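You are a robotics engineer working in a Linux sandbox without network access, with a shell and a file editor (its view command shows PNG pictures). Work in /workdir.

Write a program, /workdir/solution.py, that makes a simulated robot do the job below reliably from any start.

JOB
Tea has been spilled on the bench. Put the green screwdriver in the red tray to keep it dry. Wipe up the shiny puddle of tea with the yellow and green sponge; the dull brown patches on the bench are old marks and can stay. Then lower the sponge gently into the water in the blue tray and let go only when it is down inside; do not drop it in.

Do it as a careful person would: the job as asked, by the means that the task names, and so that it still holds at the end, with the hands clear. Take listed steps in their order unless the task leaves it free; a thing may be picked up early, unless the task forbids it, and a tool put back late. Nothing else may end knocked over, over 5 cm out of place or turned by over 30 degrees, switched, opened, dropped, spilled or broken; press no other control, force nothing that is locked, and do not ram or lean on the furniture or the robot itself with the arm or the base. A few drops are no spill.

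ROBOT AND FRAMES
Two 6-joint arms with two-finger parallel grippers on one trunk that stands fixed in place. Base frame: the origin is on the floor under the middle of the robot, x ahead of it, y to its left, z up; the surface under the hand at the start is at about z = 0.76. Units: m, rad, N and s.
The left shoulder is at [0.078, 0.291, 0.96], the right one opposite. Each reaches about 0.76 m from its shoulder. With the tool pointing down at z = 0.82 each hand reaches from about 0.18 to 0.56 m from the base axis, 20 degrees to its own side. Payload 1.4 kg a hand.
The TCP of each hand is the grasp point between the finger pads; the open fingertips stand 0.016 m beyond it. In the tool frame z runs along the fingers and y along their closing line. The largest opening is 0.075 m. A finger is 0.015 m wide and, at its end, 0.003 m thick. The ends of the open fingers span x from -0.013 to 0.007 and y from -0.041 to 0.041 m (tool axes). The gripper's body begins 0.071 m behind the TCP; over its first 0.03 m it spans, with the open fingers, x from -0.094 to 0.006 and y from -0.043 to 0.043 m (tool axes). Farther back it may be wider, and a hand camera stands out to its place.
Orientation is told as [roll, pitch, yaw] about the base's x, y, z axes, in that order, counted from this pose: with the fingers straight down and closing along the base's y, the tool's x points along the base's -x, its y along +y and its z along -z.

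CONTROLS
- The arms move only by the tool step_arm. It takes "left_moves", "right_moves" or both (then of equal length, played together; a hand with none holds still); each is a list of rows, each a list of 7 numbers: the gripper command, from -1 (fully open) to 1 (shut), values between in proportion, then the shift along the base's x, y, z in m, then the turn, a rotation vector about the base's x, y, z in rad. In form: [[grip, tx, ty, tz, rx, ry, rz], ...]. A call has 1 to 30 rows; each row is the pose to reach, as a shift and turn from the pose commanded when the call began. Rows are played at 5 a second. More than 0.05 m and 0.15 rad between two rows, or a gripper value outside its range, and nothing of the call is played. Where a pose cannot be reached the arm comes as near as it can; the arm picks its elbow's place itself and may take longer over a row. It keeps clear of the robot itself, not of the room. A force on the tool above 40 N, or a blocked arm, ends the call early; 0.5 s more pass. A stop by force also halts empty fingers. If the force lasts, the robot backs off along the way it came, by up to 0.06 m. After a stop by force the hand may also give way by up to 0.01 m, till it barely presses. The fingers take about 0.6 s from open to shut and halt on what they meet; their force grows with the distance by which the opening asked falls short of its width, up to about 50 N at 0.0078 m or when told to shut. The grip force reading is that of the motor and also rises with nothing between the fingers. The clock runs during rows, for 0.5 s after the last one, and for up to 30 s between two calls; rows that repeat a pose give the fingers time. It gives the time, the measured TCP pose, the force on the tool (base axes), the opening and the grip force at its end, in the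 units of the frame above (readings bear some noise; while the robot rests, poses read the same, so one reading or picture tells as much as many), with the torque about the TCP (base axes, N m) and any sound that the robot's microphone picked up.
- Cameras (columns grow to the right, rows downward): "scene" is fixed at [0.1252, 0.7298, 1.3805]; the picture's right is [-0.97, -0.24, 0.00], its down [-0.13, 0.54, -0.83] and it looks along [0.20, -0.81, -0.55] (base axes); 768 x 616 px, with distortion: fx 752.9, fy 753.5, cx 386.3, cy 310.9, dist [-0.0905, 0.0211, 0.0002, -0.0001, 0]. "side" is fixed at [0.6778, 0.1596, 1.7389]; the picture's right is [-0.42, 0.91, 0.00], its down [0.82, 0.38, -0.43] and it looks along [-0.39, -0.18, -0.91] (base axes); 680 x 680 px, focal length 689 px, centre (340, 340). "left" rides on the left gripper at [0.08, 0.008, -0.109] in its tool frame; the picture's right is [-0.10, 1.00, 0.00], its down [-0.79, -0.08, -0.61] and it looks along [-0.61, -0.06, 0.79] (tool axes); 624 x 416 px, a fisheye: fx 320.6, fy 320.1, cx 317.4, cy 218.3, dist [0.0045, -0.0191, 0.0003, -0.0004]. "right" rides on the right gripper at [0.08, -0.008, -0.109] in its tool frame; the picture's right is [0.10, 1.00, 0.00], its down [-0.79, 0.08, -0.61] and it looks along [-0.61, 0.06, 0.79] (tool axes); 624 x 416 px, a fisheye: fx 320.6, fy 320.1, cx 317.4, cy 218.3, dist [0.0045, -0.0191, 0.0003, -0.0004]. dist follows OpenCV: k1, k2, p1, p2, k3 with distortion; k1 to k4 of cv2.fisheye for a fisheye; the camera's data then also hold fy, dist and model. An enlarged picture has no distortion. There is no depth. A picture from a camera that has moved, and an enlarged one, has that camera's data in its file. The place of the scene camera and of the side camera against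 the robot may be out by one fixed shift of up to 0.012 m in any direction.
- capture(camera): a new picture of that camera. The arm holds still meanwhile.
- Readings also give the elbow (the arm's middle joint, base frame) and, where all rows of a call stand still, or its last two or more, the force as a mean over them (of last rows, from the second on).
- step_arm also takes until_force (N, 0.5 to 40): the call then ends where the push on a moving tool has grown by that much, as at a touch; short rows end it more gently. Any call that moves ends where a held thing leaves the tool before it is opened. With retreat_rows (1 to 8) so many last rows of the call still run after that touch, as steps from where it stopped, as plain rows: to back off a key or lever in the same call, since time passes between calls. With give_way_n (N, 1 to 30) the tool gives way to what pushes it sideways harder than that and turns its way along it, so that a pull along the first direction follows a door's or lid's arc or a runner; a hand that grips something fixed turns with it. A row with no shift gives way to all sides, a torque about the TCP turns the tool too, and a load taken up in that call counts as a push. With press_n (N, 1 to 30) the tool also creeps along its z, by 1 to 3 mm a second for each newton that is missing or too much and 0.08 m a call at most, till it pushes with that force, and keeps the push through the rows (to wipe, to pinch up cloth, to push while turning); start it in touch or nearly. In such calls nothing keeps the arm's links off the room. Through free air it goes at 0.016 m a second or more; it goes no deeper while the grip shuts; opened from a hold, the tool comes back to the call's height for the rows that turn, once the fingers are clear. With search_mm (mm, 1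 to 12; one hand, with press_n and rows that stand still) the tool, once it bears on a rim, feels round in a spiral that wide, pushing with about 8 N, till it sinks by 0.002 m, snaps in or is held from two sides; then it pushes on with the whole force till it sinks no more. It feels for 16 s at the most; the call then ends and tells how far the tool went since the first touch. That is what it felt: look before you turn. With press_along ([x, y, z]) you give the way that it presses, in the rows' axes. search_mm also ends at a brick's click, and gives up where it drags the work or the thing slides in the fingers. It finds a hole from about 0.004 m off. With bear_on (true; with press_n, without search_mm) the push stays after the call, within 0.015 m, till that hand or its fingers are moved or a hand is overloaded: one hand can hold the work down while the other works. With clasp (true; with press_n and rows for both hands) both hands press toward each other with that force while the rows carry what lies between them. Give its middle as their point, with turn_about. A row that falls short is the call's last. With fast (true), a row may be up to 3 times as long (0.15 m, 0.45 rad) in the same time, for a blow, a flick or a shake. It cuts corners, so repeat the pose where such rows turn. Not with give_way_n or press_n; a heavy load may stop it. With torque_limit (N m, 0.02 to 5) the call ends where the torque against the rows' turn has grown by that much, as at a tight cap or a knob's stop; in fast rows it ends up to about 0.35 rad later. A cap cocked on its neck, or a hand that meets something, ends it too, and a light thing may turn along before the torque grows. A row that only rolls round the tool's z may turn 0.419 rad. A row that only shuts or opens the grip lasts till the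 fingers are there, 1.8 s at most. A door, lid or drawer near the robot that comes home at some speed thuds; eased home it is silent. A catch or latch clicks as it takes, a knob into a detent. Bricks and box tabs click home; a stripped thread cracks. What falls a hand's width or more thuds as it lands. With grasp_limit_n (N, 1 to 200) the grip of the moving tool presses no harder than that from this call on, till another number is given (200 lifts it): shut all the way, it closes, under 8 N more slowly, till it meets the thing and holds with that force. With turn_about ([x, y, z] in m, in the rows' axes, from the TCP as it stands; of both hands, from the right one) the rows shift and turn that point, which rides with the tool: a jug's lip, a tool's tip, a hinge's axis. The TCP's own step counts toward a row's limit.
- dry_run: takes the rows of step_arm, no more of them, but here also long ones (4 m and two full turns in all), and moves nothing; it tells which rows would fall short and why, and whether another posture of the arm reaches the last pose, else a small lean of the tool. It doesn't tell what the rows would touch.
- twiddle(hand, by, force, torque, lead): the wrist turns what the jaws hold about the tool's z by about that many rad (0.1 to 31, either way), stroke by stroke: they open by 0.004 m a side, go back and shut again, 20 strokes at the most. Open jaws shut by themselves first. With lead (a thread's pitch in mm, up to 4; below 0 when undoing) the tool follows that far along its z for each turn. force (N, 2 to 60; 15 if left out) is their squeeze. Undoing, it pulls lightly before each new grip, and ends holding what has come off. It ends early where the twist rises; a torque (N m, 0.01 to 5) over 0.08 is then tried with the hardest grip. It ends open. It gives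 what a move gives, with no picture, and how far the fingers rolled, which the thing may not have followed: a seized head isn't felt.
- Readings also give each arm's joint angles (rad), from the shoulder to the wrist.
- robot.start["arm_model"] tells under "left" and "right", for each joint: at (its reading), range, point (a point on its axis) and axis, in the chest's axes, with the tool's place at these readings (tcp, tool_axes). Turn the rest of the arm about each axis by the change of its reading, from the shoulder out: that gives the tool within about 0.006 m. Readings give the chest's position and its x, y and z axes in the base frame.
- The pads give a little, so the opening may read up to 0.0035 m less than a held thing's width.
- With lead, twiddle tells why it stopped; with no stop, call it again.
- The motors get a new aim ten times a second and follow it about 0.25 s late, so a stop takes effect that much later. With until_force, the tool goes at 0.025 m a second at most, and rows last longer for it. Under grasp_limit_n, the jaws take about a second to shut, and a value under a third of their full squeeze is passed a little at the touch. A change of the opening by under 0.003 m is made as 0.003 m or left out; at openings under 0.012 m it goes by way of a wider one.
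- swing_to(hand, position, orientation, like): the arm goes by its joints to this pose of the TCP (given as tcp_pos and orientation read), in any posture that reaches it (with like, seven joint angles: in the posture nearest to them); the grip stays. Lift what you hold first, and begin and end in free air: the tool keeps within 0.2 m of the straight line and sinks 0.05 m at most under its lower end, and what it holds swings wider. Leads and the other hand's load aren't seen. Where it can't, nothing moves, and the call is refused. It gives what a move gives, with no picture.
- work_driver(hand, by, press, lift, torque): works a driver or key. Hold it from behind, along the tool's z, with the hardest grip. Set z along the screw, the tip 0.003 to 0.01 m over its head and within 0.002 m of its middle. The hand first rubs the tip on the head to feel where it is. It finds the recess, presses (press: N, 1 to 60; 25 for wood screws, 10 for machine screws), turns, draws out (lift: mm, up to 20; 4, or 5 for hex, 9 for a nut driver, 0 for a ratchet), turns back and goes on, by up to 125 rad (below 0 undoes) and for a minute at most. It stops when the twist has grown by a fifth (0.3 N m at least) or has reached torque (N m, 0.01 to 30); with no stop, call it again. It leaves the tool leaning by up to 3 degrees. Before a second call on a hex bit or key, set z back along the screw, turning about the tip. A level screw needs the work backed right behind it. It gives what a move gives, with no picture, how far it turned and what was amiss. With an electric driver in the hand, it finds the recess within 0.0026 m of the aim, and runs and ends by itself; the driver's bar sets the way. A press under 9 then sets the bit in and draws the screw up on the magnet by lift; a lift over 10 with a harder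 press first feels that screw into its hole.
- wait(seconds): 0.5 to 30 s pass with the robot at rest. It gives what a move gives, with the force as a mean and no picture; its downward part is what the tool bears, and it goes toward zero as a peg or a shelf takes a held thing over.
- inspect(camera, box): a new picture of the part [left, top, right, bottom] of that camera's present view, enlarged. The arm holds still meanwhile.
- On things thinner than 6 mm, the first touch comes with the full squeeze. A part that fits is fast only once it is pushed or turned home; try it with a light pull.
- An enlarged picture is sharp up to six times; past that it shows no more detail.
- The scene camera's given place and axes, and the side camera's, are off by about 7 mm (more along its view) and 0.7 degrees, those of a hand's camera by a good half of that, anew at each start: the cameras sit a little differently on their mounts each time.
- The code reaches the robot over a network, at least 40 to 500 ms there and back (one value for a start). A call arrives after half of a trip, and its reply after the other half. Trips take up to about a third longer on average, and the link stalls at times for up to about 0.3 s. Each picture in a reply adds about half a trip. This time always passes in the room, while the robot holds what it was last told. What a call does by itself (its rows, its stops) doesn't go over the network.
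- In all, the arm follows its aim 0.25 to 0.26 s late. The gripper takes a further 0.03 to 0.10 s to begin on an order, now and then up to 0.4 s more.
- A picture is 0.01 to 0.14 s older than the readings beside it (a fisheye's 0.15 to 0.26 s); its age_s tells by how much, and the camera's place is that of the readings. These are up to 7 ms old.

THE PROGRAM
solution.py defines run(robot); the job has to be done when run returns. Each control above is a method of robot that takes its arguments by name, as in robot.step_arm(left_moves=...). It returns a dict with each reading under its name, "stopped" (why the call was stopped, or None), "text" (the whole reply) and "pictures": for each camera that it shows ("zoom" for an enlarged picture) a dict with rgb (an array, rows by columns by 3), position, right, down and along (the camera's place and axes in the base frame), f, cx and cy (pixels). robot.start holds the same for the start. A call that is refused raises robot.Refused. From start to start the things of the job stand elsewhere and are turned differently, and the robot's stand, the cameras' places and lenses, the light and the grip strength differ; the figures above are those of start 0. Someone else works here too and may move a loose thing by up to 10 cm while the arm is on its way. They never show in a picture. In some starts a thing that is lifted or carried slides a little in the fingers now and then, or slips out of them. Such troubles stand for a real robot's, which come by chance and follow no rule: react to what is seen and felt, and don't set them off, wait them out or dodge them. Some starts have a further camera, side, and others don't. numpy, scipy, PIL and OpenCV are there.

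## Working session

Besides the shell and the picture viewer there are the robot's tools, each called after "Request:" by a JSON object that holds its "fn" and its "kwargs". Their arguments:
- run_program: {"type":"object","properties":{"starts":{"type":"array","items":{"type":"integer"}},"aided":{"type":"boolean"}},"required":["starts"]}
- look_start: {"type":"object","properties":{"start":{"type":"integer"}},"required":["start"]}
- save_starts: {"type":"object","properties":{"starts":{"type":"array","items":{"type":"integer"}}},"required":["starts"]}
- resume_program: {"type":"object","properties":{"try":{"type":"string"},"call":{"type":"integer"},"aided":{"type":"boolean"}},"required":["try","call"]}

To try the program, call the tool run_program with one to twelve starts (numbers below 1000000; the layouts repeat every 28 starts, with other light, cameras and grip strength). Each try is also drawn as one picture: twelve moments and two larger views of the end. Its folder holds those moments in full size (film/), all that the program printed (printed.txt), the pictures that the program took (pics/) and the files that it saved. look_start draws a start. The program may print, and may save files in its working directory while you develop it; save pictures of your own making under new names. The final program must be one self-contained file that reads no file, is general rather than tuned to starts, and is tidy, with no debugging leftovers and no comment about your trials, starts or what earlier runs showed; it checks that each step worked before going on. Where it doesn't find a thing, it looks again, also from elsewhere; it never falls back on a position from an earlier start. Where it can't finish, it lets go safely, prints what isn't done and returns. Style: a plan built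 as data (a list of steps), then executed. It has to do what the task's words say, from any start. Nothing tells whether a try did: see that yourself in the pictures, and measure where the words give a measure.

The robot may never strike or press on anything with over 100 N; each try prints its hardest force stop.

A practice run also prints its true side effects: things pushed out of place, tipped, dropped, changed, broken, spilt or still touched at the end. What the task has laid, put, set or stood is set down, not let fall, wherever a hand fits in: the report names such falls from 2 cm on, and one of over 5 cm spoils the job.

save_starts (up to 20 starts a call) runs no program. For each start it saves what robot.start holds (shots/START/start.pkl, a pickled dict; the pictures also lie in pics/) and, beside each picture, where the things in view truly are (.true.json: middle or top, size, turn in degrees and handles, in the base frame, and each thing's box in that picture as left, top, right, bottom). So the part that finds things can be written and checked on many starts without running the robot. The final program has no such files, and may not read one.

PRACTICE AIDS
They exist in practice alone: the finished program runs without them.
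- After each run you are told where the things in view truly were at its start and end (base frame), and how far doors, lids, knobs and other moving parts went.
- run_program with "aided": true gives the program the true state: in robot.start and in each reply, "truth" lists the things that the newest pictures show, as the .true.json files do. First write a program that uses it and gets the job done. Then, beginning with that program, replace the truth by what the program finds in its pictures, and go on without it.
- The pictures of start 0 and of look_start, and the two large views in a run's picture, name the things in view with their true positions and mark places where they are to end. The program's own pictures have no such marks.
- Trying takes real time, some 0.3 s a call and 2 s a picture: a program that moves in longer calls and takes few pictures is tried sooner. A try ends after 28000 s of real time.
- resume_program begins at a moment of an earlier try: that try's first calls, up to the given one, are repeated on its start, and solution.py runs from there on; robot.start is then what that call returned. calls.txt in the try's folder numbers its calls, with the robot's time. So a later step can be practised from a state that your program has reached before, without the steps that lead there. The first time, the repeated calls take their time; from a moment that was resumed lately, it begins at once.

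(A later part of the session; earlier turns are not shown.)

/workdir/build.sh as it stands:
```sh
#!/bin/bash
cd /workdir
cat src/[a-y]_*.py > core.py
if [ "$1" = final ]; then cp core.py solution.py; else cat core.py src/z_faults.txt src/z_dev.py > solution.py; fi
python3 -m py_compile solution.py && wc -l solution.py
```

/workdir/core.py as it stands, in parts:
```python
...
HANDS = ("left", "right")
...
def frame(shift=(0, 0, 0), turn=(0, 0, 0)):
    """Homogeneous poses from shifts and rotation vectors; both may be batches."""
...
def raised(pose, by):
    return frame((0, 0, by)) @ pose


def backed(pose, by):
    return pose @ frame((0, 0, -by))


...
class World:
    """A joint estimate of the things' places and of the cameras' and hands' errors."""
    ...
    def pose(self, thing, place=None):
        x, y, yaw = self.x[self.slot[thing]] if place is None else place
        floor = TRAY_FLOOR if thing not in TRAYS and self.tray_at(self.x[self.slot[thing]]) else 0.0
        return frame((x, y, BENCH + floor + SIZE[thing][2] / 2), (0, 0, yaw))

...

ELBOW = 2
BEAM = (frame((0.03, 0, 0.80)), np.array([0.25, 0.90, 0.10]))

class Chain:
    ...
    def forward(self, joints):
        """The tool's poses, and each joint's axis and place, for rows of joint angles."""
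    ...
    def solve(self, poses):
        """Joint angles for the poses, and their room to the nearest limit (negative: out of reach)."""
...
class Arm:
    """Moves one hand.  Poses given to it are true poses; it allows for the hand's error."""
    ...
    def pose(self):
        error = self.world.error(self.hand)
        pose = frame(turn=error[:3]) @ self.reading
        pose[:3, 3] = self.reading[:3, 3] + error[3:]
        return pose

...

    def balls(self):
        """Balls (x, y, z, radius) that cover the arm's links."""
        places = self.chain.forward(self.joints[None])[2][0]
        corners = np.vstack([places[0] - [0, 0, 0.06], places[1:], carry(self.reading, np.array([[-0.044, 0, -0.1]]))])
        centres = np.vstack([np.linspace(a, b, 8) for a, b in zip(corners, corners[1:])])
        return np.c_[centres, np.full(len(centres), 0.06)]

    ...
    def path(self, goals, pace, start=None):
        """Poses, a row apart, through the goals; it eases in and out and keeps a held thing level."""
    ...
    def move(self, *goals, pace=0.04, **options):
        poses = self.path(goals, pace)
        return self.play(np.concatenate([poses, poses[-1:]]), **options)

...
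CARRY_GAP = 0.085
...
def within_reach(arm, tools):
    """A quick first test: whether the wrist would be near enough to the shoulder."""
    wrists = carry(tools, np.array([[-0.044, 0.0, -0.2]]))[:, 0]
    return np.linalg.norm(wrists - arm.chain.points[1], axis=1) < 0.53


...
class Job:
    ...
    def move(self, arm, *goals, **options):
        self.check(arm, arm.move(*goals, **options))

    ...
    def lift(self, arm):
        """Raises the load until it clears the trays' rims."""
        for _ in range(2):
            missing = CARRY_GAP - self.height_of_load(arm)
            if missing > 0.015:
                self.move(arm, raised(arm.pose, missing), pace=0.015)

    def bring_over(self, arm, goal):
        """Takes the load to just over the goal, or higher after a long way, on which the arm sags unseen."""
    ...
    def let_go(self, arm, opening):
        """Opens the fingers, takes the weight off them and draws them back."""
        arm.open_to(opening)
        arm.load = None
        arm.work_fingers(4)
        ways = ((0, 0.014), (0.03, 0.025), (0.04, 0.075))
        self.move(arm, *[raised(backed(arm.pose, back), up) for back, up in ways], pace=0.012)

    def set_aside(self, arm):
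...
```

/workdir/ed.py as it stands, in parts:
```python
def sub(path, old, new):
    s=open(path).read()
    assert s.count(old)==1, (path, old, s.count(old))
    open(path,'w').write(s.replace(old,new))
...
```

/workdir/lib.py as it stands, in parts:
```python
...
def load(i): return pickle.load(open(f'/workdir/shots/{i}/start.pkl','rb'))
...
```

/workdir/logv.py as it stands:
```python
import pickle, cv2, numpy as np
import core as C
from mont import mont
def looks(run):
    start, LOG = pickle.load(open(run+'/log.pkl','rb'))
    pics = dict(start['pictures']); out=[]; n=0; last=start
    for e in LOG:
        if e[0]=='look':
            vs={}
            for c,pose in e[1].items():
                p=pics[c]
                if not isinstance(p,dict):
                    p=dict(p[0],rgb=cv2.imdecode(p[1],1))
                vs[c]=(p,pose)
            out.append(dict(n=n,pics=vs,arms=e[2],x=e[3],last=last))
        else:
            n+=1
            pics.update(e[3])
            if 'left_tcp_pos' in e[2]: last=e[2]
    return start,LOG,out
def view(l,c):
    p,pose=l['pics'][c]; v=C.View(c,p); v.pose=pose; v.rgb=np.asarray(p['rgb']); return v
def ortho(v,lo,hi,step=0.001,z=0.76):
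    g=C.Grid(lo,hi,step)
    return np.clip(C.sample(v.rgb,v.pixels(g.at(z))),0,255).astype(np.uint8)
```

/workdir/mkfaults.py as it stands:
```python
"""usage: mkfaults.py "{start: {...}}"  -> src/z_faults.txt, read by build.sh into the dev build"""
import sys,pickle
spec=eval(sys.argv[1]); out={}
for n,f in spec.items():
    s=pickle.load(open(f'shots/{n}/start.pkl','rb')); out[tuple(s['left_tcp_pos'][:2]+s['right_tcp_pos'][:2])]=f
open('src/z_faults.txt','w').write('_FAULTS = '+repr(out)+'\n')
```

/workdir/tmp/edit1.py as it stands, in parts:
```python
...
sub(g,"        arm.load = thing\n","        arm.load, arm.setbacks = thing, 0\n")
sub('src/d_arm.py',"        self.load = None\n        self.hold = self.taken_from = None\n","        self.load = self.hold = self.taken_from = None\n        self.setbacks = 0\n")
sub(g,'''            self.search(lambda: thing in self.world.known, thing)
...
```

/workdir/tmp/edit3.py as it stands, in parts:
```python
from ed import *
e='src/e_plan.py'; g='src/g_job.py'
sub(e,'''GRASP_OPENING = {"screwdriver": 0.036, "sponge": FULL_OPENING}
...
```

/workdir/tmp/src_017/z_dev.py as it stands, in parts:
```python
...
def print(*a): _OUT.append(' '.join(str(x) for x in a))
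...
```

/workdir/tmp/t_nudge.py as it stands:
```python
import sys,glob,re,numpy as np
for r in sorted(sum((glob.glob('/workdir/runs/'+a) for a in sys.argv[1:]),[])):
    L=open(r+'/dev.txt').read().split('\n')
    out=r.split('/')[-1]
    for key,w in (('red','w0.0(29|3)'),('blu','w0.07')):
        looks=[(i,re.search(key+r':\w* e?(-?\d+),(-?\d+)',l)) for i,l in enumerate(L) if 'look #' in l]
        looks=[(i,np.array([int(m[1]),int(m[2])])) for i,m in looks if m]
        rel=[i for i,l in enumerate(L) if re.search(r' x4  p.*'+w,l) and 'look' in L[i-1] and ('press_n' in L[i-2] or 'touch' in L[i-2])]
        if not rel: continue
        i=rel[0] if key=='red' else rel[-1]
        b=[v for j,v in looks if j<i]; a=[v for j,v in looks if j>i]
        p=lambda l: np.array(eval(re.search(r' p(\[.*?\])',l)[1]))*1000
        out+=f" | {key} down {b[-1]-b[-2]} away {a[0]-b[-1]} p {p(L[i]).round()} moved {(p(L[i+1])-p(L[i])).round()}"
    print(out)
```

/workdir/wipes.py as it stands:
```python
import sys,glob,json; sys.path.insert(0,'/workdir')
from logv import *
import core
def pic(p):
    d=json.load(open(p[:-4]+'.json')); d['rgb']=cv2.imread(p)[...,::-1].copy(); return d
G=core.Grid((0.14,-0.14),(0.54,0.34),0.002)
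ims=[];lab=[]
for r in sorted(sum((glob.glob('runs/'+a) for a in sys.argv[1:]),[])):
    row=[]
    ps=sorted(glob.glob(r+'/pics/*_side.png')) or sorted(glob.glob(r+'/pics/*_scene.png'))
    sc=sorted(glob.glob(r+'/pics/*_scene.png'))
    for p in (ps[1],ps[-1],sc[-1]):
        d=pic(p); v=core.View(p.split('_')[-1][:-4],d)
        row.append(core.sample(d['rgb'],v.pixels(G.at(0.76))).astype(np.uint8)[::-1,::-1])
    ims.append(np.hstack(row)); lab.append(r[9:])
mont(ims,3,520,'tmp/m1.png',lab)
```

```bash
cd /workdir && cat > tmp/ed_021.py <<'EOF'
from ed import *
sub('src/d_arm.py', '''ELBOW = 2
''', '''SHOULDER, ELBOW = 1, 2
''')
sub('src/e_plan.py', 'arm.chain.points[1], axis=1)', 'arm.chain.points[SHOULDER], axis=1)')
sub('src/d_arm.py', '''    def balls(self):''', '''    def unloaded(self):
        """The pose with the shoulder alone raised a little.  A rise that begins so does not drag on what is below."""
        axis, point = (part[0, SHOULDER] for part in self.chain.forward(self.joints[None])[1:])
        upward = np.sign(np.cross(axis, self.pose[:3, 3] - point)[2])
        return frame(point, 0.06 * upward * axis) @ frame(-point) @ self.pose

    def balls(self):''')
sub('src/g_job.py', '''        ways = ((0, 0.014), (0.03, 0.025), (0.04, 0.075))
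        self.move(arm, *[raised(backed(arm.pose, back), up) for back, up in ways], pace=0.012)
''', '''        ways = ((0, 0), (0.025, 0.015), (0.04, 0.06))
        self.move(arm, *[raised(backed(arm.unloaded(), back), up) for back, up in ways], pace=0.012)
''')
sub('src/g_job.py', '''            if missing > 0.015:
                self.move(arm, raised(arm.pose, missing), pace=0.015)
''', '''            if missing > 0.015:
                first = [arm.unloaded()] if missing > CARRY_GAP - 0.02 else []
                self.move(arm, *first, raised(arm.pose, missing), pace=0.015)
''')
EOF
PYTHONPATH=. python3 tmp/ed_021.py && ./build.sh && python3 - <<'EOF'
import sys; sys.path.insert(0,'/workdir')
import lib
from core import *
class R: pass
r=R(); r.start=lib.load(0); w=World()
for h in HANDS:
    a=Arm(r,h,w); u=a.unloaded(); print(h,(u-a.pose)[:3,3].round(4), (a.chain.solve(u[None])[0]-a.joints).round(3))
EOF
```

```text
1436 solution.py
left [-0.0021  0.0011  0.0154] [[-0.001 -0.061  0.     0.001 -0.001 -0.001]]
right [-0.0029 -0.0028  0.0174] [[-0.001 -0.059 -0.001  0.    -0.    -0.   ]]
```

Request:
{"fn": "run_program", "kwargs": {"starts": [118,134,116,119]}}

```text
start 118: the program ran to its end; ended at 164 s after 121 calls; force stops 0; side effects: none; picture: runs/019_start118/film.png
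truly, at the start (base frame, m): terminal screwdriver middle [0.321, -0.294, 0.768], turned -94.0 degrees; tray reject top [0.59, -0.01, 0.763], turned 0.0 degrees; sponge middle [0.355, 0.11, 0.776]; TO TEST tray middle [0.593, 0.171, 0.78], turned -2.0 degrees; lead plug middle [0.378, -0.131, 0.764], turned to 0.0 degrees (shut 0.0, open 75.0); lead cable middle [0.391, -0.182, 0.763], turned to -0.0 degrees (shut 0.0, open 75.0); output lead middle [0.408, -0.217, 0.763], turned -141.0 degrees; rubber band middle [0.421, -0.229, 0.761], turned -90.0 degrees; wire offcut middle [0.39, -0.277, 0.761], turned -90.0 degrees; wire offcut middle [0.402, -0.276, 0.761], turned -90.0 degrees; wire offcut middle [0.379, -0.291, 0.761], turned -90.0 degrees; wire offcut middle [0.367, -0.312, 0.761], turned -90.0 degrees; lead plug middle [0.415, -0.301, 0.764], turned to -0.1 degrees (shut 0.0, open 75.0); crimping pliers middle [0.517, -0.17, 0.766], turned 12.0 degrees; crimping pliers handle middle [0.521, -0.198, 0.766], turned to 0.0 degrees (shut 0.0, open 32.0); lead plug middle [0.401, -0.337, 0.764], turned to -0.1 degrees (shut 0.0, open 75.0)
truly, at the end (base frame, m): terminal screwdriver middle [0.594, 0.01, 0.772], turned 150.0 degrees; tray reject top [0.595, -0.009, 0.763], turned 0.0 degrees; sponge middle [0.587, 0.171, 0.78]; TO TEST tray middle [0.593, 0.171, 0.78], turned -2.0 degrees; wire offcut middle [0.367, -0.312, 0.761], turned -90.0 degrees; wire offcut middle [0.36, -0.356, 0.761], turned -90.0 degrees; wire offcut middle [0.379, -0.291, 0.761], turned -90.0 degrees; wire offcut middle [0.39, -0.277, 0.761], turned -90.0 degrees; lead plug middle [0.401, -0.337, 0.764], turned to -0.1 degrees (shut 0.0, open 75.0); wire offcut middle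 [0.402, -0.276, 0.761], turned -90.0 degrees; lead plug middle [0.415, -0.301, 0.764], turned to -0.1 degrees (shut 0.0, open 75.0); lead cable middle [0.428, -0.352, 0.763], turned to -0.1 degrees (shut 0.0, open 75.0); output lead middle [0.408, -0.217, 0.763], turned -141.0 degrees; lead cable middle [0.423, -0.385, 0.763], turned to -0.1 degrees (shut 0.0, open 75.0); rubber band middle [0.421, -0.229, 0.761], turned -90.0 degrees; lead cable middle [0.391, -0.182, 0.763], turned to -0.0 degrees (shut 0.0, open 75.0)
truly, parts that move: lead plug turns from 0 (shut) to 75 (open) degrees: 0 at the start, 0 to 0 on the way, 0 at the end; lead cable turns from 0 (shut) to 75 (open) degrees: -0 at the start, -0 to -0 on the way, -0 at the end; lead plug turns from 0 (shut) to 75 (open) degrees: -0.1 at the start, -0.1 to -0.1 on the way, -0.1 at the end; crimping pliers handle turns from 0 (shut) to 32 (open) degrees: 0 at the start, 0 to 0 on the way, 0 at the end; lead plug turns from 0 (shut) to 75 (open) degrees: -0.1 at the start, -0.1 to -0.1 on the way, -0.1 at the end; lead cable turns from 0 (shut) to 75 (open) degrees: -0.1 at the start, -0.1 to -0.1 on the way, -0.1 at the end; lead cable turns from 0 (shut) to 75 (open) degrees: -0.1 at the start, -0.1 to -0.1 on the way, -0.1 at the end; lead cable turns from 0 (shut) to 75 (open) degrees: -0 at the start, -0 to -0 on the way, -0 at the end
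 t [163.3]

start 134: the program ran to its end; ended at 191 s after 130 calls; force stops 0; side effects: none; picture: runs/019_start134/film.png
truly, at the start (base frame, m): terminal screwdriver middle [0.317, -0.302, 0.768], turned 152.0 degrees; tray reject top [0.575, 0.015, 0.763], turned -4.0 degrees; sponge middle [0.368, 0.201, 0.776]; TO TEST tray middle [0.603, 0.21, 0.78], turned -12.0 degrees; lead plug middle [0.378, -0.131, 0.764], turned to 0.0 degrees (shut 0.0, open 75.0); lead cable middle [0.391, -0.182, 0.763], turned to -0.0 degrees (shut 0.0, open 75.0); output lead middle [0.408, -0.217, 0.763], turned -141.0 degrees; rubber band middle [0.421, -0.229, 0.761], turned -90.0 degrees; wire offcut middle [0.39, -0.277, 0.761], turned -90.0 degrees; wire offcut middle [0.402, -0.276, 0.761], turned -90.0 degrees; wire offcut middle [0.379, -0.291, 0.761], turned -90.0 degrees; wire offcut middle [0.367, -0.312, 0.761], turned -90.0 degrees; crimping pliers middle [0.517, -0.17, 0.766], turned 12.0 degrees; lead plug middle [0.415, -0.301, 0.764], turned to -0.1 degrees (shut 0.0, open 75.0); crimping pliers handle middle [0.521, -0.198, 0.766], turned to 0.0 degrees (shut 0.0, open 32.0); lead plug middle [0.401, -0.337, 0.764], turned to -0.1 degrees (shut 0.0, open 75.0)
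truly, at the end (base frame, m): terminal screwdriver middle [0.61, 0.044, 0.772], turned -43.0 degrees; tray reject top [0.583, 0.02, 0.763], turned -4.0 degrees; sponge middle [0.6, 0.211, 0.78]; TO TEST tray middle [0.603, 0.21, 0.78], turned -12.0 degrees; wire offcut middle [0.36, -0.356, 0.761], turned -90.0 degrees; wire offcut middle [0.367, -0.312, 0.761], turned -90.0 degrees; wire offcut middle [0.379, -0.291, 0.761], turned -90.0 degrees; lead plug middle [0.401, -0.337, 0.764], turned to -0.1 degrees (shut 0.0, open 75.0); wire offcut middle [0.39, -0.277, 0.761], turned -90.0 degrees; wire offcut middle [0.402, -0.276, 0.761], turned -90.0 degrees; lead plug middle [0.415, -0.301, 0.764], turned to -0.1 degrees (shut 0.0, open 75.0); lead cable middle [0.428, -0.352, 0.763], turned to -0.1 degrees (shut 0.0, open 75.0); lead cable middle [0.423, -0.385, 0.763], turned to -0.1 degrees (shut 0.0, open 75.0); wired led driver middle [0.386, -0.456, 0.77], turned 16.0 degrees; wired led driver middle [0.355, -0.477, 0.77], turned 16.0 degrees; wired led driver middle [0.319, -0.488, 0.77], turned 16.0 degrees
truly, parts that move: lead plug turns from 0 (shut) to 75 (open) degrees: 0 at the start, 0 to 0 on the way, 0 at the end; lead cable turns from 0 (shut) to 75 (open) degrees: -0 at the start, -0 to -0 on the way, -0 at the end; lead plug turns from 0 (shut) to 75 (open) degrees: -0.1 at the start, -0.1 to -0.1 on the way, -0.1 at the end; crimping pliers handle turns from 0 (shut) to 32 (open) degrees: 0 at the start, 0 to 0 on the way, 0 at the end; lead plug turns from 0 (shut) to 75 (open) degrees: -0.1 at the start, -0.1 to -0.1 on the way, -0.1 at the end; lead cable turns from 0 (shut) to 75 (open) degrees: -0.1 at the start, -0.1 to -0.1 on the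 way, -0.1 at the end; lead cable turns from 0 (shut) to 75 (open) degrees: -0.1 at the start, -0.1 to -0.1 on the way, -0.1 at the end; lead cable turns from 0 (shut) to 75 (open) degrees: -0 at the start, -0 to -0 on the way, -0 at the end
 t [189.8]

start 116: the program ran to its end; ended at 218 s after 128 calls; force stops 0; side effects: none; picture: runs/019_start116/film.png
truly, at the start (base frame, m): terminal screwdriver middle [0.349, -0.191, 0.768], turned -31.0 degrees; tray reject top [0.64, -0.01, 0.763], turned 0.0 degrees; sponge middle [0.459, 0.18, 0.776]; TO TEST tray middle [0.649, 0.206, 0.78], turned 160.0 degrees; lead plug middle [0.428, -0.131, 0.764], turned to 0.0 degrees (shut 0.0, open 75.0); lead cable middle [0.441, -0.182, 0.763], turned to -0.0 degrees (shut 0.0, open 75.0); output lead middle [0.458, -0.217, 0.763], turned -141.0 degrees; rubber band middle [0.471, -0.229, 0.761], turned -90.0 degrees; wire offcut middle [0.44, -0.277, 0.761], turned -90.0 degrees; wire offcut middle [0.429, -0.291, 0.761], turned -90.0 degrees; wire offcut middle [0.452, -0.276, 0.761], turned -90.0 degrees; wire offcut middle [0.417, -0.312, 0.761], turned -90.0 degrees; lead plug middle [0.465, -0.301, 0.764], turned to -0.1 degrees (shut 0.0, open 75.0); crimping pliers middle [0.567, -0.17, 0.766], turned 12.0 degrees; wire offcut middle [0.41, -0.356, 0.761], turned -90.0 degrees; lead plug middle [0.451, -0.337, 0.764], turned to -0.1 degrees (shut 0.0, open 75.0)
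truly, at the end (base frame, m): terminal screwdriver middle [0.655, 0.024, 0.772], turned -10.0 degrees; tray reject top [0.644, -0.009, 0.763], turned 0.0 degrees; sponge middle [0.639, 0.215, 0.78]; TO TEST tray middle [0.649, 0.206, 0.78], turned 160.0 degrees; wire offcut middle [0.41, -0.356, 0.761], turned -90.0 degrees; wire offcut middle [0.417, -0.312, 0.761], turned -90.0 degrees; wire offcut middle [0.429, -0.291, 0.761], turned -90.0 degrees; lead plug middle [0.451, -0.337, 0.764], turned to -0.1 degrees (shut 0.0, open 75.0); wire offcut middle [0.44, -0.277, 0.761], turned -90.0 degrees; wired led driver middle [0.334, -0.499, 0.77], turned 15.0 degrees; wired led driver middle [0.369, -0.488, 0.77], turned 16.0 degrees; wire offcut middle [0.452, -0.276, 0.761], turned -90.0 degrees; wired led driver middle [0.405, -0.477, 0.77], turned 16.0 degrees; lead plug middle [0.465, -0.301, 0.764], turned to -0.1 degrees (shut 0.0, open 75.0); terminal release button middle [0.368, -0.513, 0.779], slid to -0.0 (shut 0.0, open 0.002); terminal release button middle [0.332, -0.523, 0.779], slid to -0.0 (shut 0.0, open 0.002)
truly, parts that move: lead plug turns from 0 (shut) to 75 (open) degrees: 0 at the start, 0 to 0 on the way, 0 at the end; lead cable turns from 0 (shut) to 75 (open) degrees: -0 at the start, -0 to -0 on the way, -0 at the end; lead plug turns from 0 (shut) to 75 (open) degrees: -0.1 at the start, -0.1 to -0.1 on the way, -0.1 at the end; lead plug turns from 0 (shut) to 75 (open) degrees: -0.1 at the start, -0.1 to -0.1 on the way, -0.1 at the end; terminal release button slides from 0 (shut) to 2 (open) mm: -0 at the start, -0 to -0 on the way, -0 at the end; lead cable turns from 0 (shut) to 75 (open) degrees: -0 at the start, -0 to -0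 on the way, -0 at the end; lead cable turns from 0 (shut) to 75 (open) degrees: -0.1 at the start, -0.1 to -0.1 on the way, -0.1 at the end; crimping pliers handle turns from 0 (shut) to 32 (open) degrees: 0 at the start, 0 to 0 on the way, 0 at the end
 t [215.0]

start 119: the program ran to its end; ended at 176 s after 120 calls; force stops 0; side effects: none; picture: runs/019_start119/film.png
truly, at the start (base frame, m): terminal screwdriver middle [0.226, -0.077, 0.768], turned -117.0 degrees; tray reject top [0.54, 0.04, 0.763], turned 0.0 degrees; sponge middle [0.276, 0.308, 0.776]; TO TEST tray middle [0.543, 0.258, 0.78], turned -53.0 degrees; lead plug middle [0.328, -0.081, 0.764], turned to 0.0 degrees (shut 0.0, open 75.0); lead cable middle [0.341, -0.132, 0.763], turned to -0.0 degrees (shut 0.0, open 75.0); output lead middle [0.358, -0.167, 0.763], turned -141.0 degrees; rubber band middle [0.371, -0.179, 0.761], turned -90.0 degrees; wire offcut middle [0.34, -0.227, 0.761], turned -90.0 degrees; wire offcut middle [0.352, -0.226, 0.761], turned -90.0 degrees; crimping pliers middle [0.467, -0.12, 0.766], turned 12.0 degrees; wire offcut middle [0.329, -0.241, 0.761], turned -90.0 degrees; crimping pliers handle middle [0.471, -0.148, 0.766], turned to 0.0 degrees (shut 0.0, open 32.0); wire offcut middle [0.317, -0.262, 0.761], turned -90.0 degrees; lead plug middle [0.365, -0.251, 0.764], turned to -0.1 degrees (shut 0.0, open 75.0); lead plug middle [0.351, -0.287, 0.764], turned to -0.1 degrees (shut 0.0, open 75.0)
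truly, at the end (base frame, m): terminal screwdriver middle [0.561, 0.037, 0.772], turned 0.0 degrees; tray reject top [0.54, 0.041, 0.763], turned 0.0 degrees; sponge middle [0.535, 0.274, 0.78]; TO TEST tray middle [0.543, 0.258, 0.78], turned -53.0 degrees; wire offcut middle [0.31, -0.306, 0.761], turned -90.0 degrees; lead plug middle [0.351, -0.287, 0.764], turned to -0.1 degrees (shut 0.0, open 75.0); wire offcut middle [0.317, -0.262, 0.761], turned -90.0 degrees; wired led driver middle [0.336, -0.406, 0.77], turned 16.0 degrees; lead cable middle [0.373, -0.335, 0.763], turned to -0.1 degrees (shut 0.0, open 75.0); terminal release button middle [0.335, -0.431, 0.779], slid to -0.0 (shut 0.0, open 0.002); lead cable middle [0.378, -0.302, 0.763], turned to -0.1 degrees (shut 0.0, open 75.0); wired led driver middle [0.305, -0.427, 0.77], turned 16.0 degrees; lead plug middle [0.375, -0.37, 0.764], turned to -0.0 degrees (shut 0.0, open 75.0); wire offcut middle [0.329, -0.241, 0.761], turned -90.0 degrees; output lead middle [0.391, -0.339, 0.762], turned -153.0 degrees; lead plug middle [0.365, -0.251, 0.764], turned to -0.1 degrees (shut 0.0, open 75.0)
truly, parts that move: lead plug turns from 0 (shut) to 75 (open) degrees: 0 at the start, 0 to 0 on the way, 0 at the end; lead cable turns from 0 (shut) to 75 (open) degrees: -0 at the start, -0 to -0 on the way, -0 at the end; crimping pliers handle turns from 0 (shut) to 32 (open) degrees: 0 at the start, 0 to 0 on the way, 0 at the end; lead plug turns from 0 (shut) to 75 (open) degrees: -0.1 at the start, -0.1 to -0.1 on the way, -0.1 at the end; lead plug turns from 0 (shut) to 75 (open) degrees: -0.1 at the start, -0.1 to -0.1 on the way, -0.1 at the end; lead cable turns from 0 (shut) to 75 (open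) degrees: -0.1 at the start, -0.1 to -0.1 on the way, -0.1 at the end; lead cable turns from 0 (shut) to 75 (open) degrees: -0.1 at the start, -0.1 to -0.1 on the way, -0.1 at the end; lead plug turns from 0 (shut) to 75 (open) degrees: -0 at the start, -0 to -0 on the way, -0 at the end
 t [174.7]
```

```bash
cd /workdir && python3 tmp/t_nudge.py '019_*'; grep -B3 -A4 "x4  p.*w0.03" runs/019_start134/dev.txt | cut -c1-220; python3 events.py '019_*'; python3 wipes.py '019_*'
```

```text
019_start116 | red down [3 2] away [ 1 -2] p [616.  25. 799.] moved [-23. -23.  82.] | blu down [-1  0] away [1 0] p [625. 220. 771.] moved [-21.   6. 101.]
019_start118 | red down [4 2] away [1 0] p [600.  11. 800.] moved [-32.  -6.  85.] | blu down [0 0] away [1 0] p [575. 170. 789.] moved [-20.   4.  94.]
019_start119 | red down [0 0] away [0 2] p [522.  40. 777.] moved [-24.   6.  94.] | blu down [0 0] away [-1  0] p [533. 281. 783.] moved [ -5.   5. 106.]
019_start134 | red down [6 4] away [2 2] p [581.  52. 794.] moved [-18. -31.  81.] | blu down [0 1] away [0 0] p [583. 214. 781.] moved [-18.   3. 104.]
   #39 t57.9 r x22 {'press_n': 2, 'press_along': [0, 0, -1]} p[0.575, 0.0469, 0.7885] F[-3.1, -1.7, 3.3] w0.0171 g33.2  
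   #40 t60.0 r x7 {'press_n': 2, 'press_along': [0, 0, -1]} p[0.5776, 0.0487, 0.7885] F[-3.6, -1.9, 5.1] w0.0171 g32.8  
  look #43 red:sSr 579,16,-4 | blu:sS 601,209,168 | spo:sS 364,200,35 | rE [-1.4  0.2  0.2] [-1. -6. -4.]
   #44 t63.5 r x4  p[0.5808, 0.0519, 0.7939] F[1.6, 0.8, 0.5] w0.03 g0.1  {'right hand out of reach, approached as far as the arm can': "row 1 (row 1: the arm can't take that pose from this posture; short by 0.0 m and 0.
   #45 t66.9 r x13  p[0.5627, 0.0212, 0.8751] F[0.5, 0.3, -2.6] w0.03 g0.0  
  look #48 red:sSr 581,18,-4 | blu:sSr 601,209,168 | spo:sSr 365,200,35 | scr:sSr 584,66,-42 | rE [-1.2  0.4 -0. ] [-2. -6. -5.]
   #49 t73.5 r x18  p[0.2974, -0.3247, 0.9873] F[1.2, 1.6, -0.2] w0.075 g0.0  
  look #53 red:sSlr 581,18,-4 | blu:sSl 602,209,168 | spo:sSl 365,200,35 | scr:sSl 583,65,-42 | lE [ 1.9 -0.2 -5. ] [-4.  1.  3.] | rE [0.  0.1 0.6] [-4. -4. -1.]
019_start116 plug gap 9000 | 
019_start118 plug gap 9000 | 
019_start119 plug gap 9000 | 
019_start134 plug gap 9000 | 
```

```bash
cd /workdir && python3 mkfaults.py "{3:{'screwdriver':('drop',2,1.0)},9:{'screwdriver':('drop',2,0.85)},11:{'screwdriver':('drop',3,0.5)},14:{'sponge':('drop',2,1.0)},19:{'sponge':('drop',3,0.5)},2:{'sponge':('drop',1,0.7)},23:{'screwdriver':('drop',2,0.5),'sponge':('drop',2,0.6)},0:{'screwdriver':('drop',1,0.8),'noside':1}}" && ./build.sh
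```

```text
1436 solution.py
```

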